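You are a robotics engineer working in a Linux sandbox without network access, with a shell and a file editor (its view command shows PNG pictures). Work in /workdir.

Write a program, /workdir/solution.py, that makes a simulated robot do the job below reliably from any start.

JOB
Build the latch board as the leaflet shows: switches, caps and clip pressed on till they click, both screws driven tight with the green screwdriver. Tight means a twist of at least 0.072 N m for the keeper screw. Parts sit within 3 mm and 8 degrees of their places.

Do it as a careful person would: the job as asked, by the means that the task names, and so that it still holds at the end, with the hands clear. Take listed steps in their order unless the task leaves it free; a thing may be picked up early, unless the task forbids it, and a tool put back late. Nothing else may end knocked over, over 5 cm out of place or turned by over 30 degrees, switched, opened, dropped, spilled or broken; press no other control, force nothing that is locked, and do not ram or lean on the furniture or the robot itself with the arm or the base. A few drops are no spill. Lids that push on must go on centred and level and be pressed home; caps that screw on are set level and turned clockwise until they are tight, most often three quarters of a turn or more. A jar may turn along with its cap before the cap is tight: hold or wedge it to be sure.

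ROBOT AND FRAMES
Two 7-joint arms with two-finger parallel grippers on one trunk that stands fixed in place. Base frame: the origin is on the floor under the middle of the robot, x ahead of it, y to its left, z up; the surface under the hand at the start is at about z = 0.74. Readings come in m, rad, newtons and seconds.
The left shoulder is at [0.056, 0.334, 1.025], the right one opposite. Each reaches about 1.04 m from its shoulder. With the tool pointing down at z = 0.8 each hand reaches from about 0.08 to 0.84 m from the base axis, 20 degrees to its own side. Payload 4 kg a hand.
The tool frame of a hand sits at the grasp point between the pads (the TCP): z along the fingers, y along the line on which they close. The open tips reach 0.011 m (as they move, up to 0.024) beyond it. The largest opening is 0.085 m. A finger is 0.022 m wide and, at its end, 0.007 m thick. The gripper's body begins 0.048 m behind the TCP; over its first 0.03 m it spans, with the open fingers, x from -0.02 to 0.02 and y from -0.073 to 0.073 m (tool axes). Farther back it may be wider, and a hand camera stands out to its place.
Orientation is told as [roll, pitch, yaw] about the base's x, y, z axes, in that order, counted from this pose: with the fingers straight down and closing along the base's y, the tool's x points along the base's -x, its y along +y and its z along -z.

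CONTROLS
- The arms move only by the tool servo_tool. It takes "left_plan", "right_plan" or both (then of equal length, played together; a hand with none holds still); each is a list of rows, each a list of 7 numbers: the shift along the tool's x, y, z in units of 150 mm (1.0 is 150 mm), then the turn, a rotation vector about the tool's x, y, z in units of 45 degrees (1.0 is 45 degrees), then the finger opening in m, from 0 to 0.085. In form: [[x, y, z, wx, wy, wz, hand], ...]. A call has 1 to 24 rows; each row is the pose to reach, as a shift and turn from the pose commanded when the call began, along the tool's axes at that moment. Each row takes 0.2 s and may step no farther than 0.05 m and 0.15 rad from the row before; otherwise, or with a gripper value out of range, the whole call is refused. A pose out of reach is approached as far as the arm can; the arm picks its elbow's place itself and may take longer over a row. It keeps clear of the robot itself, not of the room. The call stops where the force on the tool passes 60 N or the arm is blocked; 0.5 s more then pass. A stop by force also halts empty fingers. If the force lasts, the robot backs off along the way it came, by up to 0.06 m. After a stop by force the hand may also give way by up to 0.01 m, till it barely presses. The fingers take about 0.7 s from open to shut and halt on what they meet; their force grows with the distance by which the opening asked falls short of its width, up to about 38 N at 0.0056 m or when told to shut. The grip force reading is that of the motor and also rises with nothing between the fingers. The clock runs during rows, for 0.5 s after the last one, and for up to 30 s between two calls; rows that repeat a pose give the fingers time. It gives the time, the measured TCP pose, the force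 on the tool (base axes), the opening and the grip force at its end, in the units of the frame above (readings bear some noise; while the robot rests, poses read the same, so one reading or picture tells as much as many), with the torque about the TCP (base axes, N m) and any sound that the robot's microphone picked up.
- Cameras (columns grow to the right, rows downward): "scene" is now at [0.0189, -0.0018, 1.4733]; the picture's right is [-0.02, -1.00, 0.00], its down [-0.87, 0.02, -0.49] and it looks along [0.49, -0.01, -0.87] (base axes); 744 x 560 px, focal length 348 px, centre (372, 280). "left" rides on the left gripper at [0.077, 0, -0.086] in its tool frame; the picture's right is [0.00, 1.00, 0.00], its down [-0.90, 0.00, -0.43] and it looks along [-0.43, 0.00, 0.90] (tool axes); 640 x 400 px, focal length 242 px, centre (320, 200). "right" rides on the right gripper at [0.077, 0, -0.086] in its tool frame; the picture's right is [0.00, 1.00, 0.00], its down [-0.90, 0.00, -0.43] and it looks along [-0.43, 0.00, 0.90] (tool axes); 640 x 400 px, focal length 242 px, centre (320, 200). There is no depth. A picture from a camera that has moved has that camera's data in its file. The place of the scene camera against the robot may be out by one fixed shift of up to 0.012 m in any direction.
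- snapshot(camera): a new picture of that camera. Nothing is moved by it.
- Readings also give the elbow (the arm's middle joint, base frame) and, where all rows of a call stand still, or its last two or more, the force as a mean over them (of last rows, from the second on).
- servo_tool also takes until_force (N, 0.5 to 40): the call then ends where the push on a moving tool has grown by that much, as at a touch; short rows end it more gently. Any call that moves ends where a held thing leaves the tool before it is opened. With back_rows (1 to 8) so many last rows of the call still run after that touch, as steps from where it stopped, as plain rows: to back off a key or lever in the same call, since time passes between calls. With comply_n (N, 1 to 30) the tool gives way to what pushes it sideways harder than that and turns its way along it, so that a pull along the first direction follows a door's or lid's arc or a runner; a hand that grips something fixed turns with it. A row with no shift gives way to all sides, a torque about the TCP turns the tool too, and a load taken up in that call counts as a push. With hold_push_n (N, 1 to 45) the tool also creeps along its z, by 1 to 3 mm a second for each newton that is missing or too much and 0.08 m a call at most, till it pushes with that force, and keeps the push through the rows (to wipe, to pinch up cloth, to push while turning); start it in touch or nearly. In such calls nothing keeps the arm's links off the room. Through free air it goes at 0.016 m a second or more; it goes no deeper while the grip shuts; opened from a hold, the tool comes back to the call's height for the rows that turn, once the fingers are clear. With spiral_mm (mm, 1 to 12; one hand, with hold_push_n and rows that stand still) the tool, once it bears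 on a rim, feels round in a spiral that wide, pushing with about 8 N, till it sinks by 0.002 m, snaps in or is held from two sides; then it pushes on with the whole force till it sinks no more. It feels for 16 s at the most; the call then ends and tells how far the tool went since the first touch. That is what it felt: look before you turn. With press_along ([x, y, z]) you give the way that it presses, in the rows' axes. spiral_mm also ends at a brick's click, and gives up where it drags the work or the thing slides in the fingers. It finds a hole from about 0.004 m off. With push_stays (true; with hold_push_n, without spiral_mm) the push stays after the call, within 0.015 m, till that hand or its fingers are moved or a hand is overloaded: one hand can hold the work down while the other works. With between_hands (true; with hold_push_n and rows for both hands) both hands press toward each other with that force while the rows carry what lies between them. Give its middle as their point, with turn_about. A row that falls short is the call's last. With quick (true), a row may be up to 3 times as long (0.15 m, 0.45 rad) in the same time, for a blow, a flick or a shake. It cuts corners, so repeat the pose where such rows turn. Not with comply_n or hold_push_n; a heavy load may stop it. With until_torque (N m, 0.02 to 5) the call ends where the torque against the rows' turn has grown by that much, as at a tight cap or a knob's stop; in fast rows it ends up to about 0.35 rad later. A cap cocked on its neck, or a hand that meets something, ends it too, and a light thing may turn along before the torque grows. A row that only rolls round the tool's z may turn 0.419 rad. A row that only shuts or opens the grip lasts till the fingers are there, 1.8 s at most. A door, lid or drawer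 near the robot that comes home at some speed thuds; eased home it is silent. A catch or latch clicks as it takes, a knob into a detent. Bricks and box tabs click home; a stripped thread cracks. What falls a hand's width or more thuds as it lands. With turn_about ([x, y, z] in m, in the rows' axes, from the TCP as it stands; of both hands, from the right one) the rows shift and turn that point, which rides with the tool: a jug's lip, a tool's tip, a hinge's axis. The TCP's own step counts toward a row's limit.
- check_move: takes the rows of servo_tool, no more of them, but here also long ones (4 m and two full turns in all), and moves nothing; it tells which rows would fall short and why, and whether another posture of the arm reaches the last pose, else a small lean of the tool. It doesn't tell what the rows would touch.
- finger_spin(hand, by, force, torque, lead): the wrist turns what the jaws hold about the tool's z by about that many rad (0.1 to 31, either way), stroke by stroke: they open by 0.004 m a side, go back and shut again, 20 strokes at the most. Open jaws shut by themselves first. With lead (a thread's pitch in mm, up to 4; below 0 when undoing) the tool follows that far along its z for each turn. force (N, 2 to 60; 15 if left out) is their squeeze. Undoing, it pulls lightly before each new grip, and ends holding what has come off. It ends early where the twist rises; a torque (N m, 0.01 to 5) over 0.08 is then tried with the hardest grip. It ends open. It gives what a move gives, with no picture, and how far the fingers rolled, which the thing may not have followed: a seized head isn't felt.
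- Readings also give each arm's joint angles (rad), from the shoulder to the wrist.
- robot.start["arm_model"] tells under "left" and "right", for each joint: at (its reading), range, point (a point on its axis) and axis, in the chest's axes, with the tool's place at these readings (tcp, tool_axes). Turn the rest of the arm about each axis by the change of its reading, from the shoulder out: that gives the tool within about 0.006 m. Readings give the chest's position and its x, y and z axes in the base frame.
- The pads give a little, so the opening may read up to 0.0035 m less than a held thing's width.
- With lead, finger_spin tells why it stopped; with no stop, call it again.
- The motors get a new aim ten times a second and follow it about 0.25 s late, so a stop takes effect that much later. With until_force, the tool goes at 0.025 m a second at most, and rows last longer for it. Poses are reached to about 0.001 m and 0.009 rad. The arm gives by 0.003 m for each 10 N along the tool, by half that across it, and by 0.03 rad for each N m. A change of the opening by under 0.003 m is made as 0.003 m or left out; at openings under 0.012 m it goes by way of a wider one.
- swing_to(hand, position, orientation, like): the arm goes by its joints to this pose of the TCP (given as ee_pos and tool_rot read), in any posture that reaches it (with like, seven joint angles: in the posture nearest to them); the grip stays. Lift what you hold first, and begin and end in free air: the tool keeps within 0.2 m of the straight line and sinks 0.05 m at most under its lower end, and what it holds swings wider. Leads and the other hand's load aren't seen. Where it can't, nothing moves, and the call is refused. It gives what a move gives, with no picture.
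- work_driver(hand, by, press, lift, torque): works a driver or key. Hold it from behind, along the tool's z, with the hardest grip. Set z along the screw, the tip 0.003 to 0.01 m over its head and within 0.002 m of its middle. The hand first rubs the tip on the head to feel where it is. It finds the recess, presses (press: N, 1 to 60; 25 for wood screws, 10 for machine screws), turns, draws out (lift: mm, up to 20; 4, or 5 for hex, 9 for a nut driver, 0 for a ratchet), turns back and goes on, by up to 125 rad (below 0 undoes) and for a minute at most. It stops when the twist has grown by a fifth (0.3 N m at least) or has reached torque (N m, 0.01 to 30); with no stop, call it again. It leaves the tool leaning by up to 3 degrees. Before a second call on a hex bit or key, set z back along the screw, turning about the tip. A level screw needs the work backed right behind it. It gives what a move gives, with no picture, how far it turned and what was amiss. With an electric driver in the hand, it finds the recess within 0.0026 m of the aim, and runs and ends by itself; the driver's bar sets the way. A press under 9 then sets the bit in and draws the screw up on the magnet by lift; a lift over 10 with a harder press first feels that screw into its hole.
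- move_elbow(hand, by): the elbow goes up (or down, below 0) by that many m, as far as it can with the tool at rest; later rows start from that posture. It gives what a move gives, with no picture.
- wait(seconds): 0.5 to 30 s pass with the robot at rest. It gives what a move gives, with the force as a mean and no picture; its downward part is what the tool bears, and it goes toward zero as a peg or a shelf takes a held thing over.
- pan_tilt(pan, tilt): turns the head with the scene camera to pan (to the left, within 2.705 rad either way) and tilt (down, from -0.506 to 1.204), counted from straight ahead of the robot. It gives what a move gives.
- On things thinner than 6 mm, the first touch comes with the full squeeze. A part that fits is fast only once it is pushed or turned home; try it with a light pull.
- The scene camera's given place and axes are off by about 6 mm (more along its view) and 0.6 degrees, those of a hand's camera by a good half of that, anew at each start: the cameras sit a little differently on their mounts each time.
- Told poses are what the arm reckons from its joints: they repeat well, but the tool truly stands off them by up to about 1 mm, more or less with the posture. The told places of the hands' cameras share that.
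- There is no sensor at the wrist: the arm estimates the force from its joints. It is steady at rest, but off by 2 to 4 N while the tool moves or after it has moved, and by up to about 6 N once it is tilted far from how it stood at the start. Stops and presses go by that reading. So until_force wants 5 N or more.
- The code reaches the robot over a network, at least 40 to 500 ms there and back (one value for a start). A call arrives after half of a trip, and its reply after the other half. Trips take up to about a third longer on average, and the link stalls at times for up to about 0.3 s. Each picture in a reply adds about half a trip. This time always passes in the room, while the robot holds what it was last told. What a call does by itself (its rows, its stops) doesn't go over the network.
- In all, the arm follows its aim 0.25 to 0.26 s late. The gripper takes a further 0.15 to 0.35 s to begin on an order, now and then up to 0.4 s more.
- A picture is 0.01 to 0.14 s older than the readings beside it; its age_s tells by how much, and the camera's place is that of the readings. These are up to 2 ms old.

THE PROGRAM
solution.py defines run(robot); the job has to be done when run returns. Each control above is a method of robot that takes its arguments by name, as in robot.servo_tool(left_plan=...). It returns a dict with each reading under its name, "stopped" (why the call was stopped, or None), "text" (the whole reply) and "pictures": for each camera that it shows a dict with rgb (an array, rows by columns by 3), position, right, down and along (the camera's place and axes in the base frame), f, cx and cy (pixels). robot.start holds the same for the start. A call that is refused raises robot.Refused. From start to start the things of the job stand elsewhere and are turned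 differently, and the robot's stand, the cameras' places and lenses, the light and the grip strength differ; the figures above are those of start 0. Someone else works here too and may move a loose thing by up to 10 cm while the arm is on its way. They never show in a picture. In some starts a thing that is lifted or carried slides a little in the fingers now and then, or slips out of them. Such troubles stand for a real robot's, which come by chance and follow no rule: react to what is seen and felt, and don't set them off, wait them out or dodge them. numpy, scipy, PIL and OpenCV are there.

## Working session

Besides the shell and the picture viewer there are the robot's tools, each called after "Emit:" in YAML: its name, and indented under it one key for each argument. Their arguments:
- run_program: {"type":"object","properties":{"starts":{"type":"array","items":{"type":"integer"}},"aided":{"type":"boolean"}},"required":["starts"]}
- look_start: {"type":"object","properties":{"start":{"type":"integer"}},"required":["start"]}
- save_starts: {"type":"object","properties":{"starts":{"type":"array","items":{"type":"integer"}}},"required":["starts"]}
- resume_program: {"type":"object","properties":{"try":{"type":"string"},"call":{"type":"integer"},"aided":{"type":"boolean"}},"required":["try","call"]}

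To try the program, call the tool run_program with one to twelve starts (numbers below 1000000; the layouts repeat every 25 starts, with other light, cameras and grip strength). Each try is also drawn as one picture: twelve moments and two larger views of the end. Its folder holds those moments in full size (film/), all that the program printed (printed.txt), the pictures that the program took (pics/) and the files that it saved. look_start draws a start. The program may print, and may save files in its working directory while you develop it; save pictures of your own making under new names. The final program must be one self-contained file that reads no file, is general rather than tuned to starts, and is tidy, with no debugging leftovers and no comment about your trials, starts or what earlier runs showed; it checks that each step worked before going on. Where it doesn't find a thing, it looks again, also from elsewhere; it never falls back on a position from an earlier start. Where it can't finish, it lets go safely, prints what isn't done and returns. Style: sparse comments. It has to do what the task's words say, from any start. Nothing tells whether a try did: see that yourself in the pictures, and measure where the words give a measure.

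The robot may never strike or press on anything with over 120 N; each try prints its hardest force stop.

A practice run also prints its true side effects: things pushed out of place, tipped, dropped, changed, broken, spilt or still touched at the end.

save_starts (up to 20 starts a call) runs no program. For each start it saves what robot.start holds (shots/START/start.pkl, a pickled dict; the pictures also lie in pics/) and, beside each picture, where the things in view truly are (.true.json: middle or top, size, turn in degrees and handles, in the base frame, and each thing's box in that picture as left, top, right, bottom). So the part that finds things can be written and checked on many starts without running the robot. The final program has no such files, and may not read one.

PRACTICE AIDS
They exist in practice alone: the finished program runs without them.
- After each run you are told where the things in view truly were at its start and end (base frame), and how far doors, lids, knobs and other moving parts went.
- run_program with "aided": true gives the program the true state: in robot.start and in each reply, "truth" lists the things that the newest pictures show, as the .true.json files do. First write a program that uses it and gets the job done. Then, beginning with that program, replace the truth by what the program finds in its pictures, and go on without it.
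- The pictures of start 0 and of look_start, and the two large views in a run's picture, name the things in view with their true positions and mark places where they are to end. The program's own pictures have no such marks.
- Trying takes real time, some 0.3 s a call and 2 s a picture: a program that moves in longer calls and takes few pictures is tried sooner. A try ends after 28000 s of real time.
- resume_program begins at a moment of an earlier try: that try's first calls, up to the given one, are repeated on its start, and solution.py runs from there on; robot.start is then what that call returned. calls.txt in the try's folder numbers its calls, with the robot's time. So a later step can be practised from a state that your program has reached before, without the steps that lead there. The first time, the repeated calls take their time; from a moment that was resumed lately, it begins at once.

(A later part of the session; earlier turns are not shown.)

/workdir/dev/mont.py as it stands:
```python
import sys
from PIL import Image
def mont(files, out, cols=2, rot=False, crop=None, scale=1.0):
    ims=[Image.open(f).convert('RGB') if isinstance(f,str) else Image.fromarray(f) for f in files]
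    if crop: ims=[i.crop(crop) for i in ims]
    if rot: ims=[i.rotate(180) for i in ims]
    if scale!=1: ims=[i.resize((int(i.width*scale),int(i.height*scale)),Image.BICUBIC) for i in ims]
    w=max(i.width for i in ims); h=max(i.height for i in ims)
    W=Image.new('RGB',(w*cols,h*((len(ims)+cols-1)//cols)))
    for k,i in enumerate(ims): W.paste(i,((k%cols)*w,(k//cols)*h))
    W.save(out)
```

```bash
cd /workdir; cat src/70_hands.py
```

```text
# ---------------------------------------------------------------- going about the bench

SAFE = 0.79
SURVEY_HEIGHT = 0.904
SLIDES = [(3, 0, 0), (-3, 0, 0), (0, 0, 3), (0, 0, -3), (3, 0, 3), (-3, 0, -3)]


class Hands:
    """Moves the two arms over the bench, one at a time, and finds, takes and lays down loose parts."""

    def __init__(self, robot):
        self.link, self.bench = Link(robot), Bench()
        scene = View(self.link.call("snapshot", camera="scene")["pictures"]["scene"])
        self.arms = [Arm(self.link, name, scene) for name in ("left", "right")]
        self.tumbled, self.surveys = set(), 0

    def other(self, arm):
        return self.arms[arm is self.arms[0]]

    def way(self, arm, goal, opening):
        """The easiest way up, across and down to a pose."""
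        relief = self.bench.relief() if self.bench.board is not None else None
        load = apply(arm.load.T, arm.load.kind.shape.points[::5]) if arm.load else np.zeros((0, 3))
        body = np.vstack([gripper(opening).corners, load])

        def lifted(T):
            return shifted(T, EZ * max(0, SAFE - apply(T, body)[:, 2].min()))

        def cost(poses):
            strain = np.maximum(arm.strain(np.array(poses)) - max(0.8, *arm.strain(np.array([start, end]))), 0).max()
            room = min(relief.room(T, opening, load) for T in poses) if relief else 1
            return len(poses) + 200 * strain + 20000 * max(0.006 - room, 0)
        start, end = lifted(arm.T), lifted(goal)
        poses = [lifted(T) for T in arm.route(start, end, arm.twist)]
        if cost(poses) > len(poses) + 10:
            middle = np.clip((start[:3, 3] + end[:3, 3]) / 2, [0.42, -0.3, 0.84], [0.55, 0.3, 1])
            stops = [pose(middle + [0, y * arm.side, 0], facing(yaw * DEG)) for y in (0, 0.1) for yaw in range(0, 360, 45)]
            poses = min([poses] + [[lifted(T) for T in arm.route(start, stop, arm.twist) + arm.route(stop, end)] for stop in stops],
                        key=cost)
        stops = [arm.T, start] + poses + [end, goal, goal]
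        return [T for A, B in zip(stops, stops[1:]) for T in line(A, B, 0.046, 0.146)]

    def travel(self, arm, goal, grip=None, alone=True, within=0.004):
        if alone:
            self.park(self.other(arm))
        if not arm.load and grip is not None and abs(grip - arm.grip) > 0.003 and arm.T[2, 3] < SAFE:
            arm.rise(SAFE - arm.T[2, 3])
        for attempt in range(2):
            if attempt or arm.tangled:
                self.regroup(arm)
            reply = arm.play(self.way(arm, goal, arm.opening if grip is None else max(grip, arm.opening)), grip)
            if arm.is_at(goal, within):
                return
        raise Trouble(f"the {arm.name} hand did not arrive: {reply['stopped'] or 'out of reach'}")

    def regroup(self, arm):
        """Swings an arm into its usual posture."""
        x, y, z = arm.T[:3, 3]
        arm.through(pose([min(x, 0.7), y, max(z, 0.85)], arm.T[:3, :3]))
        for stop, end in itertools.product(([min(x, 0.55), y, 0.95], [0.55, 0.3 * arm.side, 1.05]), (0.48, 0.62)):
            arm.through(pose(stop, arm.T[:3, :3]))
            try:
                reply = self.link.call("swing_to", hand=arm.name, position=[end, 0.3 * arm.side, 1.02], orientation=[0, 0, 0],
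                                       like=ELBOW_UP)
            except Trouble:
                continue
            return arm.check_load(reply)

    def park(self, arm):
        place = np.array([0.33, 0.45 * arm.side, 0.95])
        if dist(arm.T[:3, 3], place) > 0.03:
            self.travel(arm, pose(place, facing(60 * DEG * arm.side)), alone=False, within=0.03)

    def look(self, arm):
        return classify(arm.look(), arm.mat)

    def survey(self):
        """Looks the whole table over, from other places each time."""
        views, shift, yaw = [], (0, 0.05, -0.04)[self.surveys % 3], (0, 90, -60)[self.surveys % 3] * DEG
        self.surveys += 1
        for arm in self.arms:
            own = []
            for x, y in ((0.41, 0.36), (0.56, 0.36), (0.70, 0.36), (0.70, 0.12), (0.56, 0.12), (0.41, 0.12)):
                R = rot(EY * -8 * DEG * (x > 0.6)) @ facing(yaw * arm.side)
                place = [min(x - 0.06 * (1 - np.cos(yaw)), 0.7), (y + shift - 0.05 * np.sin(yaw)) * arm.side, SURVEY_HEIGHT]
                self.travel(arm, pose(place, R), WIDE, within=0.04)
                if arm.mat is None and not own:
                    arm.calibrate()
                own.append(arm.look())
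            arm.mat = np.median([mat_colour(view) for view in own], 0)
            views += [classify(view, arm.mat) for view in own]
        self.bench.chart(views, self.tumbled)

    def inspect(self, place, distance, avoid=()):
        """A view of a place from this far off, facing another way than the views to avoid."""
        relief, options = self.bench.relief(), []
        for arm, yaw, pitch in itertools.product(self.arms, range(0, 360, 30), (0, -15, 15, -30, 30, -45)):
            R = facing(yaw * DEG, pitch * DEG)
            T = pose(place - R @ [CAMERA[0, 3] - 0.13 * distance, 0, CAMERA[2, 3] + distance], R)
            if arm.strain(T) < 0.9:
                alike = sum(max((T @ CAMERA)[:3, 0] @ view.T[:3, 0], 0) for view in avoid)
                options.append(((pitch / 25) ** 2 + arm.strain(T) + np.linalg.norm(T - arm.T) * 0.4 + 4 * alike, arm, T))
        for _, arm, T in sorted(options, key=lambda o: o[0]):
            if relief.room(T, WIDE) > 0.012:
                self.travel(arm, T, WIDE, within=0.02)
                return self.look(arm)
        raise Trouble("a place could not be looked at")

    def note(self, view, kind, near=None, within=1.0):
        kinds = SHINY if kind in SHINY else (kind,)
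        self.bench.take_in([p for k in kinds for p in self.bench.spot(view, k, near, within, k in self.tumbled)])

    def known(self, kind):
        return [part for part in self.bench.loose if part.kind is kind]

    def search(self, kind, place, distances):
        """Looks round a place till one more part of this kind is known; tells whether it came to that."""
        count, views = len(self.known(kind)), []
        for distance in distances:
            with contextlib.suppress(Trouble):
                views.append(self.inspect(place, distance, views))
                self.note(views[-1], kind)
            if len(self.known(kind)) > count:
                return True
        return False

    def find(self, kind, near):
        """The loose parts of this kind, the surest and nearest to a place first. If none is known, it is searched for."""
        for afresh in (False, True):
            if afresh and not self.known(kind):
                self.survey()
            for place in self.bench.unexplained(kind)[:4]:
                if not self.known(kind):
                    self.search(kind, place, (0.16 + kind.radius,) * 2)
        if not self.known(kind):
            raise Trouble(f"no {kind.name} was found")
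        return sorted(self.known(kind), key=lambda part: dist(part.place, near) + 10 * max(0.76 - part.score, 0))

    def lose(self, part):
        """Gives up where a part was thought to lie, and looks for it nearby."""
        self.bench.loose = [p for p in self.bench.loose if p is not part]
        self.search(part.kind, part.place, (0.26, 0.2, 0.26))

    def approach(self, part, transfer):
        """Looks at the part from just before the grasp; tells whether it lies as the plan took it to."""
        arm, relief, poses = transfer.arm, self.bench.relief(), []
        for aside in (-0.025, -0.012, 0, 0.015):
            T = transfer.tool @ pose([aside, 0, -0.04])
            up = max(0.005 - relief.room(T, transfer.opening), 0)
            poses.append((max(arm.strain(shifted(T, EZ * up)), 0.9) + 10 * up + aside, shifted(T, EZ * up)))
        self.travel(arm, min(poses, key=lambda p: p[0])[1], transfer.opening, within=0.015)
        view, kind = self.look(arm), part.kind
        self.bench.loose.remove(part)
        others = len(self.known(kind))
        self.note(view, kind, part.place, 0.13)
        seen = [p for p in self.bench.loose if p.kind is kind and dist(p.place, part.place) < 0.025]
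        tracked = track(view, part)
        if tracked.score > max([CREDIBLE] + [p.score + 0.03 for p in seen]):
            self.bench.take_in([tracked])
            seen = [tracked]
        if len(self.known(kind)) == others and not seen:
            self.bench.failed.append(transfer.tool)
            self.lose(part)
        if not seen:
            return None
        seen = min(seen, key=lambda p: dist(p.place, part.place))
        seen.T, planned = lengthwise(view, kind, seen.T), transfer.tool
        transfer.start = min(turned(seen.T, seen.place, kind.rests[seen.rest][1]),
                             key=lambda T: np.linalg.norm(rotvec(inv(T) @ transfer.start)))
        if not kind.rests[seen.rest][1]:
            transfer.start = pose(transfer.start[:3, 3], (planned @ turn(EX, -transfer.roll) @ inv(transfer.G))[:3, :3])
        room = self.bench.relief(seen).room(transfer.tool, transfer.opening)
        same = dist(planned[:3, 3], transfer.tool[:3, 3]) < 0.008 and np.linalg.norm(rotvec(inv(planned) @ transfer.tool)) < 0.2
        return seen if same and room > -1.5 * MM and arm.strain(transfer.tool) < 1.1 else None

    def pick(self, part, transfer):
        arm, grip, T = transfer.arm, transfer.grip, transfer.tool
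        arm.through(shifted(T, EZ * max(arm.T[2, 3] - T[2, 3], 0.02)), shifted(T, EZ * 0.018), shifted(T, EZ * 0.005), rest=1)
        touched = arm.feel_down(shifted(T, -EZ * 5 * MM))
        level = apply(arm.T, gripper(arm.opening).corners)[:, 2].min() - TABLE
        if level > apply(T, gripper(arm.opening).corners)[:, 2].min() - TABLE + 2.5 * MM:
            raise Trouble(f"the fingers met something beside the {part.kind.name}")
        level *= touched and abs(level) < 2 * MM
        arm.play([shifted(arm.T, EZ * (T[2, 3] + level - arm.T[2, 3]))] * 4, 0.0)
        if not -3.5 * MM < arm.opening - grip.width < 4 * MM:
            arm.set_grip(transfer.opening)
            raise Trouble(f"the fingers did not close on the {part.kind.name} as they should")
        self.bench.loose.remove(part)
        held = inv(arm.T) @ shifted(transfer.start, EZ * level)
        pinch, axis = apply(held, grip.point), held[:3, :3] @ grip.axis
        square = rot(np.cross(axis, EY * np.sign(axis[1])))
        arm.load = Part(part.kind, part.rest, pose(pinch * [1, 0, 1], square) @ pose(-pinch) @ held, part.score)
        arm.width = arm.opening
        arm.rise(0.05)

    def measure_hold(self, arm, view):
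        """Finds the held part in the hand's own picture; tells how far it is from where it was thought to be."""
        load, R = arm.load, arm.T[:3, :3]
        freedom = slack([2, 1, 1], [0.3, 1, 0.3]) if load.kind is SCREWDRIVER else slack([1, 1.5, 0.4], [0.3, 0.7, 1])
        before, sight = load.place, unit(load.place - CAMERA[:3, 3])
        T, _ = fit_from(SLIDES, load.kind.shape, arm.T @ load.T, [view], freedom, R, R @ sight)
        load.T = inv(arm.T) @ lengthwise(view, load.kind, T)
        return float(np.linalg.norm(np.cross(load.place - before, sight) * [0, 1, 0]))

    def let_go(self, arm, lift=0.04):
        load, arm.load = arm.load, None
        arm.set_grip(arm.opening + RELEASE)
        T = arm.T @ load.T
        arm.rise(lift)
        return T

    def lay_down(self, arm, goal, rest):
        """Lays the held part on the table, as near to this pose as its hold allows."""
        load = arm.load
        T = goal @ inv(load.T)
        self.travel(arm, shifted(T, EZ * 0.008))
        if arm.feel_down(shifted(T, -EZ * 4 * MM)):
            arm.rise(0.5 * MM)
        self.let_go(arm)
        self.bench.loose.append(Part(load.kind, rest, goal, load.score))

    def shove(self, part, seats):
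        stroke = plan_shove(self.bench, self.arms, part, seats)
        if stroke is None:
            self.bench.forget(part)
            raise Trouble(f"the {part.kind.name} lies where no grasp reaches it")
        arm, poses = stroke
        self.travel(arm, shifted(poses[0], EZ * 0.012), 0.0)
        if not arm.feel_down(poses[0]):
            arm.play(poses[1:] + poses[-1:], until_force=12)
        arm.through(shifted(arm.T, EZ * 0.03 - 0.1 * (poses[-1] - poses[0])[:3, 3]))
        self.lose(part)

    def take(self, kind, seats, last=None):
        """Gets a part of this kind into a hand, held so that it can go to one of the seats. Gives the transfer."""
        rechecked = False
        for _ in range(14):
            parts = self.find(kind, seats[0][:3, 3])
            plans = ((part, plan(self.bench, self.arms, part, seats, last)) for part in parts)
            part, transfer = next((p for p in plans if p[1]), (parts[0], None))
            if transfer is None:
                if rechecked:
                    self.shove(part, seats)
                else:
                    self.lose(part)
                rechecked = True
                continue
            try:
                part = self.approach(part, transfer)
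                if part is None:
                    continue
                self.pick(part, transfer)
            except Trouble as trouble:
                self.bench.failed += [] if isinstance(trouble, Dropped) else [transfer.tool]
                raise
            if transfer.rest == SEAT:
                return transfer
            if kind not in SHINY:
                self.measure_hold(transfer.arm, transfer.arm.look())
            self.lay_down(transfer.arm, transfer.goal, transfer.rest)
        raise Trouble(f"the {kind.name} could not be taken")

    def set_aside(self, arm):
        """Lays the held part on a free spot."""
        load, spot = arm.load, self.bench.free_spot(arm.load.kind)
        goals = [load.kind.lying(load.rest, *spot[:2], yaw * DEG) for yaw in range(0, 360, 15)]
        self.lay_down(arm, min(goals, key=lambda P: arm.strain(P @ inv(load.T))), load.rest)

    def recover(self, trouble=None):
        """Gets the hands clear after a trouble, and looks for what fell."""
        for arm in self.arms:
            if arm.T[2, 3] < SAFE:
                arm.rise(0.03)
            if arm.load and not arm.wields:
                self.set_aside(arm)
        if isinstance(trouble, Dropped):
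            self.tumbled.add(trouble.kind)
            self.search(trouble.kind, trouble.place, (0.26, 0.2, 0.26))

    def insist(self, step, *arguments, tries=8):
        """Does a step, and again after each trouble."""
        trouble = None
        for _ in range(tries):
            try:
                if trouble:
                    self.recover(trouble)
                return step(*arguments)
            except Trouble as new:
                trouble = new
                print(f"trouble: {trouble}")
        raise trouble
```

```bash
cd /workdir; cat src/80_job.py src/90_driver.py
```

```text
# ---------------------------------------------------------------- seating the parts

class Seat:
    """A part's place on the board. entry: how far above it (mm) the part first meets its posts;
    leeway: how far above it the part may come to a stop and still be on them."""

    def __init__(self, kind, local, entry, leeway, clicks=False):
        self.kind, self.local, self.entry, self.leeway, self.clicks = kind, local, entry * MM, leeway * MM, clicks
        self.regrasps, self.hand, self.snapped = 0, None, False

    def places(self, board):
        T = shifted(board @ self.local, EZ * 3.5 * MM * (self.kind is RETURN_SPRING))
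        return turned(T, T[:3, 3], 0 if self.kind is KEEPER_SCREW else self.kind.rests[0][1])


def leaflet():
    switches = (BLACK_SWITCH, -58), (RED_SWITCH, 0), (GREY_SWITCH, 58)
    return ([Seat(kind, at(x, 30), 6.6, 3.5, True) for kind, x in switches]
            + [Seat(CAM_LEVER, at(x, y), 15, 2.5) for x, y in POSTS[:2]] + [Seat(LATCH_SLIDE, at(0, -30), 15, 2.5)]
            + [Seat(PUSH_CAP, at(x, y, 9), 6, 3.5, True) for x, y in POSTS]
            + [Seat(WIRE_CLIP, at(72, 0), 5, 3, True), Seat(RETURN_SPRING, at(84, -30, 4.9), 4, 3)]
            + [Seat(KEEPER_BAR, BAR_SEAT, 0, 3)] + [Seat(KEEPER_SCREW, at(x, 30, 24), 11, 1.5) for x in (-94, 94)])


PROBES = [(0, 0), (1.3, 0), (-1.3, 0), (0.7, 1.2), (0.7, -1.2), (2.6, 0), (-0.7, 1.2), (-0.7, -1.2), (-2.6, 0)]


class Fitter(Hands):
    """Puts the parts on the board."""

    def on_board(self, but=None):
        return [(shape, self.bench.board @ local) for shape, local in self.bench.seated if local is not but]

    def measure_board(self, views, about, others=()):
        T, found = fit(BOARD, self.bench.board, views, slack([1.5, 1.5, 0.3], [0.02, 0.02, 0.5]),
                       others=list(others) + self.on_board(), about=about)
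        if found > 0.2:
            self.bench.board = T
        return found

    def hover(self, arm, seat, local):
        """Brings the held part over its seat and measures both. Gives the view and the hand's pose at the seat."""
        self.travel(arm, shifted(self.bench.board @ local @ inv(arm.load.T), EZ * (seat.entry + 6 * MM)))
        view = arm.look()
        if seat.kind is not RETURN_SPRING and self.measure_hold(arm, view) > 1.5 * MM and seat.regrasps < 2:
            seat.regrasps += 1
            raise Trouble(f"the {seat.kind.name} slid in the fingers")
        self.measure_board([view], (self.bench.board @ local)[:3, 3], [(seat.kind.shape, arm.T @ arm.load.T)])
        return view, self.bench.board @ local @ inv(arm.load.T)

    def thread_bar(self, arm, seat, view, T):
        """Feels a screw into the loose bar's hole and draws the bar over the post. Gives the corrected seat pose."""
        board = self.bench.board
        mouth = apply(board, seat.local[:3, 3] - EZ * 5 * MM)
        screw = [(SCREW, arm.T @ arm.load.T)]
        bar, _ = fit(BAR, board @ BAR_SEAT, [view], slack([2, 2, 0.2], [0.05, 0.05, 1]), about=mouth, others=screw,
                     reaches=(10, 8, 6, 4, 3, 2, 1.5))
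        bar = lengthwise(view, KEEPER_BAR, bar, screw)
        aside = (apply(bar @ inv(board @ BAR_SEAT), mouth) - mouth) * [1, 1, 0]
        ahead, across = unit(T[:3, 2] * [1, 1, 0]), T[:3, 1]
        for a, b in PROBES:
            P = shifted(T, (a * ahead + b * across) * MM)
            arm.through(shifted(arm.T, EZ * max(P[2, 3] + 0.014 - arm.T[2, 3], 0)), shifted(P, aside + EZ * 0.014), rest=1)
            arm.feel_down(shifted(P, aside + EZ * 0.005), 5)
            if arm.T[2, 3] - P[2, 3] < 0.007:
                arm.through(shifted(P, EZ * 0.006), step=2 * MM, rest=1)
                return P
        raise Trouble("the screw did not find the bar's hole")

    def insert(self, arm, seat, goal):
        """Lowers the held part onto its posts. Tells whether it snapped home."""
        kind, local, snaps = seat.kind, inv(self.bench.board) @ goal, self.link.snaps
        for _ in range(3):
            view, T = self.hover(arm, seat, local)
            if kind is KEEPER_SCREW:
                T = self.thread_bar(arm, seat, view, T)
            else:
                arm.through(shifted(T, EZ * (seat.entry + 2 * MM)), rest=1)
            arm.feel_down(shifted(T, -EZ * (0 if kind is RETURN_SPRING else 2 * MM)))
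            if arm.T[2, 3] - T[2, 3] > seat.leeway and self.link.snaps == snaps:
                arm.push(5 if kind is KEEPER_SCREW else 10, 3, spiral_mm=3)
            if self.link.snaps > snaps:
                return True
            if arm.T[2, 3] - T[2, 3] < max(seat.leeway, 0.35 * seat.entry * (kind is not KEEPER_SCREW)):
                if seat.clicks and kind.shape is not SWITCH:
                    arm.push(28)
                    arm.rise(MM)
                return self.link.snaps > snaps
            arm.rise(seat.entry + 0.008)
        raise Trouble(f"the {kind.name} would not go onto its seat")

    def touch(self, arm, seat, R):
        """Sets the shut fingertips on a part; tells how far above its seated top they come to rest."""
        top = apply(self.bench.board @ seat.local, EZ * seat.kind.shape.corners[:, 2].max())
        tips = np.vstack([gripper(0).solids[k].rings[-1] for k in (5, 9)]) @ R.T
        T = pose(top - tips[tips[:, 2] < tips[:, 2].min() + 0.5 * MM].mean(0), R)
        if not arm.is_at(T, 0.06, 35):
            self.travel(arm, shifted(T, EZ * 0.025), 0.0)
        arm.through(shifted(T, EZ * 0.025), rest=2, grip=0.0)
        arm.through(shifted(T, EZ * 0.008), rest=2)
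        arm.feel_down(shifted(T, -EZ * 3 * MM))
        return arm.T[2, 3] - T[2, 3]

    def press(self, seat):
        """Presses a part home till it snaps."""
        (arm, R), snaps = seat.hand, self.link.snaps
        self.touch(arm, seat, R)
        for force in (30, 38, 45):
            if self.link.snaps == snaps:
                arm.push(force)
        seat.snapped = self.link.snaps > snaps
        arm.through(shifted(arm.T, EZ * 0.04), rest=1, grip=0.035)

    def bed(self, seat):
        """Rubs the spring to and fro till it lies flat in its pocket; tells whether it does."""
        arm, R = seat.hand
        R, along = rot(np.cross(R[:, 2], -EZ)) @ R, self.bench.board[:3, 0]
        for reach in (2, 3.5, 5, 0):
            high = self.touch(arm, seat, R)
            if high > 1.5 * MM and reach:
                rub = [shifted(arm.T, along * reach * MM * np.sin(a)) for a in np.linspace(0, 2 * np.pi, 17)]
                arm.play(rub, hold_push_n=7)
            arm.through(shifted(arm.T, EZ * 0.035), rest=1, grip=0.035)
            if high < 1.5 * MM:
                return True
        return False

    def verify(self, view, seat):
        """The pose in which the part shows at its seat; None if it does not show there."""
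        kind, P, others = seat.kind, self.bench.board @ seat.local, self.on_board(seat.local)
        self.measure_board([view], P[:3, 3], [(kind.shape, P)])
        P = self.bench.board @ seat.local
        T, found = fit_from([(0, 0, 3), (0, 0, 6)], kind.shape, P, [view], slack([1.5, 1.5, 0.5], [1, 1, 2]), P[:3, :3],
                            unit(P[:3, 3] - view.eye), others)
        if looks_like(view, kind, P if kind in SHINY else T) and found > 0.25:
            return P if kind in SHINY else lengthwise(view, kind, T, others)
        return None

    def sits(self, seat, T):
        P, middle = self.bench.board @ seat.local, seat.kind.middle
        return T is not None and dist(apply(T, middle), apply(P, middle)) < 2.5 * MM

    def check(self, seat):
        """Looks at a seat, from elsewhere too unless the part shows to sit there. Gives its pose or None."""
        views = [self.look(seat.hand[0])]
        poses = [self.verify(views[0], seat)]
        while len(views) < 3 and not self.sits(seat, poses[-1]):
            views.append(self.inspect((self.bench.board @ seat.local)[:3, 3], 0.15 + 0.4 * seat.kind.radius, views))
            poses.append(self.verify(views[-1], seat))
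        return next((T for T in poses[::-1] if T is not None), None)

    def install(self, seat):
        kind = seat.kind
        if seat.hand is None:
            transfer = self.take(kind, seat.places(self.bench.board))
            seat.snapped = self.insert(transfer.arm, seat, transfer.goal)
            seat.hand = transfer.arm, transfer.arm.T[:3, :3]
            self.let_go(transfer.arm, 0.035)
        if seat.clicks and not seat.snapped:
            self.verify(self.look(seat.hand[0]), seat)
            self.press(seat)
        propped = kind is RETURN_SPRING and not self.bed(seat)
        T = seat.places(self.bench.board)[0] if propped else self.check(seat)
        place = (self.bench.board @ seat.local)[:3, 3]
        if not self.sits(seat, T) and not seat.snapped:
            if T is not None:
                self.bench.loose.append(Part(kind, 0, T, 1))
            if T is not None or self.search(kind, place, (0.26, 0.26)):
                seat.hand = None
                raise Trouble(f"the {kind.name} is not on its seat")
            print(f"the {kind.name} went onto its seat, but does not show clearly there")
        self.bench.failed = []
        self.bench.seated.append((kind.shape, seat.local))


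# ---------------------------------------------------------------- driving the screws

TIP = np.array([108, 0, 0]) * MM
STROKE = 1.5 * np.pi
MOST_LEAN = 15 * DEG
BEHIND = [pose([-0.047, 0, 0], np.c_[s * EY, s * EZ, EX]) for s in (1, -1)]
NECK = pose([-0.006, 0, 0.002], np.c_[EX, -EY, -EZ])
AFTER, BESIDE = (0, 0, -0.075), (0.04, 0, -0.05)


def exchange(giver):
    """Where the driver passes between the hand at its neck and the hand behind it."""
    x, z = unit([0, giver.side, -1]), unit([0, giver.side, 1])
    return pose([0.5, 0, 0.86], np.c_[x, np.cross(z, x), z])


def stance(arm, place, tip):
    """How the hand stands as a stroke begins at this place, and its lean, which is no more than the reach asks."""
    across = np.cross(-EZ, unit((place - arm.shoulder) * [1, 1, 0]))
    for lean in np.arange(0, 25, 0.5) * DEG:
        R = rot(across * lean) @ DOWN
        reach, _, _, twist = arm.posture(pose(place + 0.012 * EZ - R @ tip, R))
        if reach < 0.712:
            break
    return R @ rot(-EZ * (twist + STROKE / 2 + 0.2)), lean


class Job(Fitter):
    """Adds the work with the screwdriver."""

    def __init__(self, robot):
        super().__init__(robot)
        self.driver_home = None

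    def fit_driver(self, arm, views, others, freedom, pitches=(0, -3, 3, -7, 7)):
        """Finds the driver in a hand from views that are given in that hand's frame."""
        starts = [turn(EY, pitch * DEG) @ arm.load.T for pitch in pitches] + [arm.load.T @ at(x, 0) for x in (-5, 5)]
        T, found = max((fit(DRIVER, T, views, freedom, others=others, reaches=(8, 6, 4, 3, 2, 1.5), about=np.zeros(3))
                        for T in starts), key=lambda f: f[1])
        if found < 0.3:
            raise Trouble("the screwdriver does not show where the hand should hold it")
        arm.load.T = T
        return found

    def measure_driver(self, arm):
        views = [a.look().seen_from(arm.T) for a in self.arms]
        hands = [(gripper(a.opening), inv(arm.T) @ a.T) for a in self.arms]
        return self.fit_driver(arm, views, hands, slack([3, 0.5, 3], [0.5, 3, 0.5]))

    def true_up(self, arm):
        """Measures the tip from three sides with the other hand's camera, so that the camera's errors cancel."""
        views = []
        for twist in np.copysign(2 * np.pi / 3, arm.twist) * np.array([1, 0, -1]):
            arm.roll(twist - arm.twist)
            views.append(self.other(arm).look().seen_from(arm.T))
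        return self.fit_driver(arm, views, [(gripper(arm.opening), np.eye(4))], slack([2, 1, 2], [1.5, 2, 0.5]))

    def meet(self, giver):
        """Brings the driver to the exchange, and the other hand before it. Gives that hand's grasp."""
        taker, back = self.other(giver), giver.wields
        D = exchange(taker if back else giver)
        self.travel(giver, D @ inv(giver.load.T))
        G = NECK if back else min(BEHIND, key=lambda G: taker.strain(D @ G))
        self.travel(taker, D @ G @ pose(BESIDE if back else AFTER), 0.055, alone=False)
        return G

    def hand_over(self, giver):
        """Passes the driver from a grip at its neck to one from behind, or back."""
        taker, back, G = self.other(giver), giver.wields, self.meet(giver)
        self.measure_driver(giver)
        D = giver.T @ giver.load.T
        taker.through(D @ G @ pose([0, 0, -0.04]), D @ G, step=0.005, rest=1, until_force=10)
        if not taker.is_at(D @ G, 0.006):
            taker.through(taker.T @ pose([0, 0, -0.07]))
            raise Trouble("the second hand met the screwdriver too soon")
        taker.play([taker.T] * 5, 0.0)
        if not 0.02 < taker.opening < 0.036:
            taker.set_grip(0.055)
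            taker.through(taker.T @ pose([0, 0, -0.07]))
            raise Trouble("the second hand did not close on the screwdriver")
        held = inv(taker.T) @ D
        held[1, 3] = 0
        giver.load, taker.load, taker.width = None, Part(SCREWDRIVER, 0, held, 1), taker.opening
        giver.set_grip(0.055)
        giver.through(giver.T @ pose([0, 0, -0.03]), giver.T @ pose(AFTER if back else BESIDE), rest=1)
        self.measure_driver(taker)

    def put_driver_down(self):
        for arm in self.arms:
            if arm.wields:
                self.hand_over(arm)
        for arm in self.arms:
            if arm.load and arm.strain(self.driver_home @ inv(arm.load.T)) < 0.9:
                self.lay_down(arm, self.driver_home, 0)
            elif arm.load:
                self.set_aside(arm)

    def fetch_driver(self, arm):
        """Gets the driver into this hand, held from behind, and measures its tip."""
        if arm.wields:
            self.meet(arm)
        else:
            self.put_driver_down()
            giver = self.other(arm)
            self.take(SCREWDRIVER, [exchange(giver)], giver)
            self.measure_hold(giver, giver.look())
            self.hand_over(giver)
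        self.true_up(arm)

    def spot_driver(self):
        self.lose(self.find(SCREWDRIVER, self.bench.board[:3, 3])[0])
        return self.find(SCREWDRIVER, self.bench.board[:3, 3])[0]

    def mark_driver(self):
        self.driver_home = self.spot_driver().T

    def return_driver(self):
        self.put_driver_down()
        for _ in range(3):
            driver, home = self.spot_driver(), self.driver_home
            if dist(driver.place, apply(home, SCREWDRIVER.middle)) < 0.02 and driver.T[:3, 0] @ home[:3, 0] > np.cos(12 * DEG):
                return
            self.lay_down(self.take(SCREWDRIVER, [home]).arm, home, 0)
        raise Trouble("the screwdriver would not stay in its place")

    def head(self, seat):
        return apply(self.bench.board @ seat.local, EZ * 4.2 * MM)

    def aim(self, arm, seat, R):
        """Measures the board from two sides of a screw, and corrects the hand's camera by the difference."""
        tip, views, drivers, heads = apply(arm.load.T, TIP), [], [], []
        for side in (R @ rot(EZ * np.pi), R):
            self.travel(arm, pose(self.head(seat) + EZ * 0.012 - side @ tip, side))
            views.append(arm.look())
            drivers.append((DRIVER, arm.T @ arm.load.T))
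        for some in (views, views[1:]):
            if max(self.measure_board(some, self.head(seat), drivers) for _ in range(2)) < 0.3:
                raise Trouble("the board does not show where it should lie")
            heads.append(self.head(seat))
        arm.mount = pose(R=rot(np.cross((heads[1] - heads[0]) @ R, tip) / (tip @ tip))) @ arm.mount

    def line_up(self, arm, seat, R):
        """Measures the board and the tip afresh. Gives the hand's pose with the tip on the head."""
        view = arm.look()
        self.measure_board([view], self.head(seat), [(DRIVER, arm.T @ arm.load.T)])
        self.fit_driver(arm, [view.seen_from(arm.T)], [(gripper(arm.opening), np.eye(4))],
                        slack([0.01, 0.5, 1], [1, 0.01, 0.01]), (0,))
        return pose(self.head(seat) - R @ apply(arm.load.T, TIP), R)

    def twirl(self, arm, angle, step, torque):
        """Turns the driver about its tip while pressing; tells whether the twist came up to this torque."""
        start, tip = arm.T, pose(apply(arm.load.T, TIP))
        poses = [start @ tip @ turn(EZ, a) @ inv(tip) for a in np.arange(0, angle + step / 2, step)]
        return "torque grew" in arm.play(poses, hold_push_n=10, until_torque=torque)["text"]

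    def withdraw(self, arm, seat):
        """Eases the tip out of a tight screw. If the board rises with it, it is set down and the tip wiggled."""
        start, board = arm.T, self.bench.board
        far = apply(board, seat.local[:3, 3] * [-1, 1, 0])
        for wiggle in (0, 0.04, 0.1):
            arm.play([shifted(start @ turn(EZ, -wiggle * (k % 2)), EZ * 0.3 * MM * min(k, 20)) for k in range(23)])
            others = self.on_board() + [(DRIVER, arm.T @ arm.load.T)]
            T, _ = fit(BOARD, board, [arm.look()], slack([1.5, 1.5, 0.2], [0.5, 2, 0.5]), board[:3, :3], others, about=far)
            if (T @ seat.local - board @ seat.local)[2, 3] < 2.2 * MM:
                break
            arm.through(start, step=MM, until_force=10)
        arm.rise(0.03)

    def wielder(self, seat):
        """The arm for a screw: the same for both, unless it would have to lean too far."""
        def lean(arm, x):
            return stance(arm, apply(self.bench.board, seat.local[:3, 3] * [x, 1, 1]), 0.162 * EZ)[1]
        arm = min(self.arms, key=lambda a: max(lean(a, 1), lean(a, -1)) - DEG * a.wields)
        return arm if lean(arm, 1) < MOST_LEAN + DEG * arm.wields else self.other(arm)

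    def drive(self, seat):
        """Turns a screw in, stroke by stroke, till it is tight."""
        arm, heights = self.wielder(seat), []
        self.fetch_driver(arm)
        R = stance(arm, self.head(seat), apply(arm.load.T, TIP))[0]
        self.aim(arm, seat, R)
        while len(heights) < 3 or len(heights) < 13 and np.ptp(heights[-3:]) > 0.5 * MM:
            T = self.line_up(arm, seat, R)
            for _ in range(2):
                arm.through(shifted(T, EZ * 0.004), rest=2)
            arm.feel_down(shifted(T, -EZ * 0.012), 5)
            tight = self.twirl(arm, STROKE, 0.14, 0.3) and self.twirl(arm, 0.8, 0.08, 0.22)
            heights.append(arm.T[2, 3])
            depth = (self.head(seat) - apply(arm.T @ arm.load.T, TIP))[2]
            self.report(len(heights), apply(arm.T @ arm.load.T, TIP) - self.head(seat), tight)
            if tight and depth > 3 * MM:
                return self.withdraw(arm, seat)
            arm.rise(0.004, step=MM)
            arm.rise(0.008 + max(depth, 0))
            arm.roll(0.4 - (angle_about(T[:3, 0], arm.T[:3, 0], T[:3, 2]) + 0.4) % (2 * np.pi))
        raise Trouble("the screw does not follow the screwdriver")

    def report(self, *a):
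        pass

    def finish(self):
        """Puts away what the hands hold, and parks them."""
        with contextlib.suppress(Trouble):
            self.insist(self.put_driver_down if self.driver_home is not None else self.recover, tries=3)
        for arm in self.arms:
            with contextlib.suppress(Trouble):
                self.insist(self.park, arm, tries=3)


def run(robot):
    job, seats = Job(robot), leaflet()
    steps = ([("find the board and the parts", job.survey)]
             + [(f"seat the {seat.kind.name}", functools.partial(job.install, seat)) for seat in seats]
             + [("find the screwdriver", job.mark_driver)]
             + [("drive a screw tight", functools.partial(job.drive, seat)) for seat in seats[-2:]]
             + [("put the screwdriver back", job.return_driver)])
    try:
        while steps:
            job.insist(steps[0][1])
            steps.pop(0)
    except Trouble:
        print("not done:", ", ".join(name for name, _ in steps))
    job.finish()
```

```bash
cd /workdir; cat dev/trace.py; cat dev/vw.py; ls runs/029_start50; sed -n 170,235p runs/029_start50/log.txt
```

```text
# ---- development tracing
import re, pickle, traceback, time as _time
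np.set_printoptions(precision=1, suppress=True, linewidth=220)
_LOG = open('log.txt', 'w'); _N = [0, 0, 0.0]; _DEPTH = [0]; _JOINTS = []; _JOB = []
def log(*a):
    print(f"{_N[0]:4d} {_N[2]:6.0f} " + ' ' * _DEPTH[0], *a, file=_LOG, flush=True)
def fmt(x):
    if isinstance(x, Arm): return x.name[0].upper()
    if isinstance(x, Kind): return x.name
    if isinstance(x, Seat): return f"<{x.kind.name} {x.local[0,3]*1000:.0f},{x.local[1,3]*1000:.0f}>"
    if isinstance(x, Part): return f"<{x.kind.name} r{x.rest} {x.place[:2]*1000} yaw{np.arctan2(*(x.T@inv(x.kind.rests[x.rest][0]))[1::-1,0])/DEG:.0f} s{x.score:.2f}>"
    if isinstance(x, Transfer): return f"<T {fmt(x.arm)} w{x.grip.width*1000:.0f}/{x.opening*1000:.0f} lean{np.arccos(min(1,-x.tool[2,2]))/DEG:.0f} roll{x.roll/DEG:.0f} st{x.arm.strain(x.tool):.1f} ->{x.rest} g{apply(inv(x.G),x.grip.point)*1000}>"
    if isinstance(x, View): return f"pic{getattr(x,'n','?')}"
    if isinstance(x, np.ndarray) and x.shape == (4, 4): return f"{x[:3,3]*1000}{rotvec(x)/DEG}"
    if isinstance(x, np.ndarray) and x.shape == (3,): return f"{x*1000}"
    if isinstance(x, np.ndarray): return '..'
    if isinstance(x, (float, np.floating)): return f"{x:.3g}"
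    if isinstance(x, (tuple, list)): return '(' + ' '.join(fmt(k) for k in x[:4]) + ')'
    if isinstance(x, (Bench, Shape, Hands, dict)): return ''
    return str(x)[:60]
_call = Link.call
def _traced_call(self, control, **k):
    r = _call(self, control, **k); _N[0] += 1; _N[2] = r.get('time', _N[2])
    if control == 'snapshot': return r
    _JOINTS.append((_N[0], {a: r[a] for a in r if 'joint angles' in a or 'ee_pos' in a or 'tool_rot' in a}))
    hand = k.get('hand') or ('left' if 'left_plan' in k else 'right')
    s = [re.sub(r'; the commanded pose.*', '', l).replace('the force on the tool changed by as much as was asked', 'FORCE') for l in r['text'].split('\n') if not re.match(r'(left|right)[_ ]|chest|head pan|time|stops so far|hardest', l)]
    o = {a: b for a, b in k.items() if 'plan' not in a and a not in ('press_along', 'turn_about', 'like', 'orientation', 'position')}
    if s or o or _VERBOSE: log('.', hand[0], len(k.get(hand + '_plan', [])), o or '', np.array(r[hand + '_ee_pos']) * 1000, 'F', np.array(r[hand + '_wrist_force']), f"Mz{r[hand+'_moment'][2]:.2f} w{r[hand+'_opening']*1000:.1f}", ' | '.join(s)[:260])
    return r
Link.call = _traced_call; _VERBOSE = False
_look = Arm.look
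_VIEWS = []
def _traced_look(self):
    v = _look(self); v.n = _N[0]; _VIEWS.append(dict(n=v.n, arm=self.name, T=self.T, cam=v.T, w=self.opening, f=v.f, centre=v.centre, mat=self.mat, load=self.load and (self.load.kind.name, self.load.T), board=_JOB[0].bench.board, truth=self.link.readings.get('truth'), jpg=cv2.imencode('.png', v.rgb.astype('u1'))[1])); _true_hold(self); return v
Arm.look = _traced_look
def _wrap(owner, name, after=None, before=True):
    f = owner[name] if isinstance(owner, dict) else getattr(owner, name)
    def g(*a, **k):
        if before: log(name, *[fmt(x) for x in a])
        pre = after(a, None, None) if after else None
        _DEPTH[0] += 1
        try: r = f(*a, **k)
        except Exception as e:
            _DEPTH[0] -= 1; log('!!', name, type(e).__name__, e); raise
        _DEPTH[0] -= 1
        if after: log('=', name, after(a, r, pre or 0))
        elif r is not None or not before: log('=', name, fmt(r))
        return r
    if isinstance(owner, dict): owner[name] = g
    else: setattr(owner, name, g)
def _hold(a, r, pre):
    if pre is None: return [a[1].load.T]
    k = a[1].load.kind
    return f"{fmt(a[2])} found {r*1000:.1f} d{(apply(a[1].load.T,k.middle)-apply(pre[0],k.middle))*1000} r{rotvec(a[1].load.T@inv(pre[0]))/DEG}"
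def _board(a, r, pre):
    b = a[0].bench.board
    if pre is None: return [b]
    return f"{fmt(a[1])} found {fmt(r)} d{(apply(b@inv(pre[0]),a[2])-a[2])*1000} r{rotvec(b@inv(pre[0]))/DEG}"
for _n in 'install take pick lay_down insert press shove recover regroup survey inspect lose fetch_driver return_driver drive hand_over thread_bar report set_aside search withdraw finish bed'.split():
    if hasattr(Job, _n): _wrap(Job, _n)
for _n in 'approach find touch'.split(): _wrap(Job, _n, before=False)
_wrap(globals(), 'plan', before=False)
def _drv(a, r, pre):
    if pre is None: return [a[1].load.T]
    return f"found {fmt(r)} tip {apply(a[1].load.T,TIP)*1000} d{(apply(a[1].load.T,TIP)-apply(pre[0],TIP))*1000} r{rotvec(a[1].load.T@inv(pre[0]))/DEG}"
_wrap(Job, 'measure_driver', _drv, False); _wrap(Job, 'true_up', _drv, False); _wrap(Job, 'line_up', lambda a, r, pre: [0] if pre is None else f'tip {apply(a[1].load.T,TIP)*1000} head {a[0].head(a[2])*1000}', False)
def _ver(a, r, pre):
    if pre is None: return [0]
    P = a[0].bench.board @ a[2].local
    return f"{fmt(a[1])} " + ('NONE' if r is None else f"{(apply(r,a[2].kind.middle)-apply(P,a[2].kind.middle))*1000} r{rotvec(r@inv(P))/DEG}")
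_wrap(Job, 'verify', _ver, False)
_NAMES = {'clip': 'wire clip', 'cap': 'push cap', 'spring': 'spring', 'screw': 'keeper screw', 'black switch': 'black micro', 'red switch': 'red micro', 'grey switch': 'grey micro'}
def _true_hold(arm):
    if not arm.load or not arm.link.readings.get('truth'): return
    p = apply(arm.T @ arm.load.T, arm.load.kind.middle); n = _NAMES.get(arm.load.kind.name, arm.load.kind.name)
    c = [t for t in arm.link.readings['truth'] if n in t['name'] and 'centre' in t and dist(t['centre'], p) < 0.03]
    if c:
        t = min(c, key=lambda t: dist(t['centre'], p)); log('  truth in hand', (t['centre'] - p) @ arm.T[:3, :3] * 1000, 'tilt', t.get('tilt'))
_wrap(Job, 'measure_hold', _hold, False); _wrap(Job, 'measure_board', _board, False)
_init = Job.__init__
def _traced_init(self, robot): _init(self, robot); _JOB.append(self)
Job.__init__ = _traced_init
_run = run
def run(robot):
    try: _run(robot)
    except Exception: log(traceback.format_exc()); print(traceback.format_exc()[-150:])
    finally: log('end'); pickle.dump(_JOINTS, open('joints.pkl', 'wb')); pickle.dump(_VIEWS, open('views.pkl', 'wb'))
import sys,pickle; sys.path.insert(0,'/workdir/dev')
import numpy as np, cv2, glob
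from mont import mont
def views(run):
    d=glob.glob(f'/workdir/runs/{run}*')[0]
    return {v['n']:v for v in pickle.load(open(d+'/views.pkl','rb'))}
def rgb(v): return cv2.imdecode(v['jpg'],1)
def view(g,v,classify=True):
    pic=dict(rgb=rgb(v),f=v['f'],cx=v['centre'][0]+.5,cy=v['centre'][1]+.5,right=[1,0,0],down=[0,1,0],along=[0,0,1],position=[0,0,0])
    w=g['View'](pic,v['cam'])
    for s in g['gripper'](v['w']).solids[4:]: w.paint(s,v['T'],w.blind)
    w.blind=cv2.dilate(w.blind,np.ones((3,3),np.uint8)); w.opening=v['w']; w.tool=v['T']
    return g['classify'](w,v['mat']) if classify else w
if __name__=='__main__':
    # vw.py out cols crop scale run:n ...
    ims=[]
    for a in sys.argv[5:]:
        r,ns=a.split(':'); V=views(r)
        for n in ns.split(','):
            n=int(n); k=max(m for m in V if m<=n); ims.append(rgb(V[k]))
    crop=eval(sys.argv[3])
    mont(ims,sys.argv[1],int(sys.argv[2]),crop=crop,scale=float(sys.argv[4]))
calls.txt
film
film.png
joints.pkl
log.txt
pics
printed.txt
solution.py
views.pkl
 200    334   = insert True
 203    337    = measure_board (pic203) found 0.74 d[1.2 0.3 0.2] r[ 0. -0. -0.]
 203    337   = verify pic203 [-0.2 -0.1 -0.2] r[-0.3 -0.1 -0. ]
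 203    337  install  <cap -45,-30>
 203    337   take  cap ..
 203    337    = find (<cap r0 [608.7 244.5] yaw91 s0.89> <cap r0 [508.4 300. ] yaw-74 s0.87>)
 203    337    = plan <T L w14/26 lean0 roll0 st0.0 ->-1 g[ 0.   0.  20.3]>
 208    347    = approach <cap r0 [608.6 245.5] yaw85 s0.85>
 208    347    pick  <cap r0 [608.6 245.5] yaw85 s0.85> <T L w14/26 lean0 roll0 st0.0 ->-1 g[ 0.   0.  20.3]>
 210    351     . l 5 {'until_force': 6} [609.5 245.8 764.3] F [ 1.5 -0.7 -0.8] Mz0.00 w26.5 stopped in row 5 (left hand): FORCE
 212    354   = take <T L w14/26 lean0 roll0 st0.0 ->-1 g[ 0.   0.  20.3]>
 212    354   insert  L <cap -45,-30> [612.9 116.1 758.4][  0.1  -0.1 -90. ]
 215    360      truth in hand [ 0.3  0.4 -0.1] tilt 0
 215    360    = measure_hold pic215 found 0.2 d[ 0.3 -0.1 -0. ] r[-0.   0.4  0. ]
 215    360    = measure_board (pic215) found 0.687 d[ 0.6 -0.1  0.9] r[-0. -0. -0.]
 217    363    . l 5 {'until_force': 6} [613.7 115.4 785.7] F [ 0.7 -0.7  5.4] Mz0.19 w13.5 
 218    365    . l 8 {'hold_push_n': 28} [613.6 115.  784.3] F [-7.9  2.2 28.2] Mz0.23 w13.5 heard: snap
 219    366   = insert True
 222    369    = measure_board (pic222) found 0.747 d[-0.3 -0.2  0.3] r[-0.  -0.   0.1]
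 222    369   = verify pic222 [ 0.  -0.4  0.2] r[ 0.4 -0.1 -0.1]
 222    369  install  <cap 35,-30>
 222    369   take  cap ..
 222    369    = find (<cap r0 [507.6 300.7] yaw132 s0.94>)
 222    369    = plan <T L w14/26 lean0 roll0 st0.2 ->-1 g[ 0.   0.  20.3]>
 224    374    = approach <cap r0 [507.7 299.7] yaw172 s0.86>
 224    374    pick  <cap r0 [507.7 299.7] yaw172 s0.86> <T L w14/26 lean0 roll0 st0.2 ->-1 g[ 0.   0.  20.3]>
 226    377     . l 5 {'until_force': 6} [507.7 300.1 764.2] F [ 0.4 -1.5  0.7] Mz0.07 w26.5 stopped in row 4 (left hand): FORCE
 228    380   = take <T L w14/26 lean0 roll0 st0.2 ->-1 g[ 0.   0.  20.3]>
 228    380   insert  L <cap 35,-30> [613.2  35.7 759.5][  0.1  -0.1 -89.9]
 230    384    = measure_hold pic230 found 0.4 d[ 0.5 -1.3  0. ] r[ 0. -0.  0.]
 230    384    = measure_board (pic230) found 0.603 d[-0.   0.2 -0. ] r[-0.  -0.  -0.1]
 232    387    . l 5 {'until_force': 6} [614.5  34.9 789. ] F [ 1.2 -0.9 -0.4] Mz-0.04 w11.7 stopped in row 5 (left hand): FORCE
 233    404    . l 3 {'hold_push_n': 10, 'spiral_mm': 3} [623.   36.1 784.1] F [-3.4 -2.   8. ] Mz0.00 w11.2 the left tool went since the first touch: [0.0084, 0.001, -0.0048]
 234    406    . l 8 {'hold_push_n': 28} [623.   36.1 783.9] F [-11.6   2.3  27.5] Mz-0.01 w11.2 
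 235    407   = insert False
 238    411    = measure_board (pic238) found 0.715 d[-0.1 -0.8 -0.2] r[-0.   0.   0.1]
 238    411   = verify pic238 NONE
 238    411   press  <cap 35,-30>
 241    416     . l 6 {'until_force': 6} [613.4  35.3 790.5] F [-0.4  0.  -0.9] Mz0.01 w0.0 
 241    416    = touch -0.00305
 242    418    . l 8 {'hold_push_n': 30} [614.   35.3 789.8] F [-11.5   5.5  29.9] Mz0.01 w0.0 
 243    420    . l 8 {'hold_push_n': 38} [613.9  35.3 789.8] F [-12.9   7.2  37. ] Mz-0.01 w0.0 
 244    422    . l 8 {'hold_push_n': 45} [613.9  35.3 789.8] F [-15.8   8.7  44.5] Mz0.00 w0.0 
 246    423    = measure_board (pic246) found 0.685 d[0.4 0.5 0.1] r[-0.   0.   0.1]
 246    423   = verify pic246 NONE
 246    423   inspect  [613.5  35.6 759.4] 0.153 (pic246)
 248    427   = inspect pic248
 248    427    = measure_board (pic248) found 0.692 d[ 0.1  0.3 -0.2] r[ 0.   0.  -0.1]
 248    427   = verify pic248 NONE
 248    427   inspect  [613.5  35.9 759.2] 0.153 (pic246 pic248)
 250    432   = inspect pic250
 250    432    = measure_board (pic250) found 0.63 d[0.1 0.2 0.2] r[ 0. -0.  0.]
 250    432   = verify pic250 NONE
 250    432   search  cap [613.7  36.1 759.4] (0.26 0.26)
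 250    432    inspect  [613.7  36.1 759.4] 0.26 ()
 252    434    = inspect pic252
 252    434    inspect  [613.7  36.1 759.4] 0.26 (pic252)
 255    443    = inspect pic255
 255    443   = search False
 255    443  install  <clip 72,0>
 255    443   take  clip ..
 255    443    = find (<clip r1 [ 753.  -235.5] yaw149 s0.84>)
 255    443    = plan <T R w14/26 lean30 roll0 st0.0 ->0 g[-1.5  0.  24.5]>
 257    448    = approach <clip r1 [ 751.9 -235.1] yaw153 s0.79>
 257    448    pick  <clip r1 [ 751.9 -235.1] yaw153 s0.79> <T R w14/26 lean30 roll0 st0.0 ->0 g[-1.5  0.  24.5]>
 259    452     . r 6 {'until_force': 6} [ 740.1 -228.4  765.7] F [0.8 0.4 0.8] Mz0.08 w25.5 stopped in row 6 (right hand): FORCE
```

```bash
cd /workdir; python dev/vw.py /tmp/a.png 3 "(200,100,440,400)" 2 029_start50:215,230,238; python dev/vw.py /tmp/b.png 2 None 1.2 029_start50:248,250,252,255; cat dev/mont.py
```

```text
import sys
from PIL import Image
def mont(files, out, cols=2, rot=False, crop=None, scale=1.0):
    ims=[Image.open(f).convert('RGB') if isinstance(f,str) else Image.fromarray(f) for f in files]
    if crop: ims=[i.crop(crop) for i in ims]
    if rot: ims=[i.rotate(180) for i in ims]
    if scale!=1: ims=[i.resize((int(i.width*scale),int(i.height*scale)),Image.BICUBIC) for i in ims]
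    w=max(i.width for i in ims); h=max(i.height for i in ims)
    W=Image.new('RGB',(w*cols,h*((len(ims)+cols-1)//cols)))
    for k,i in enumerate(ims): W.paste(i,((k%cols)*w,(k//cols)*h))
    W.save(out)
```

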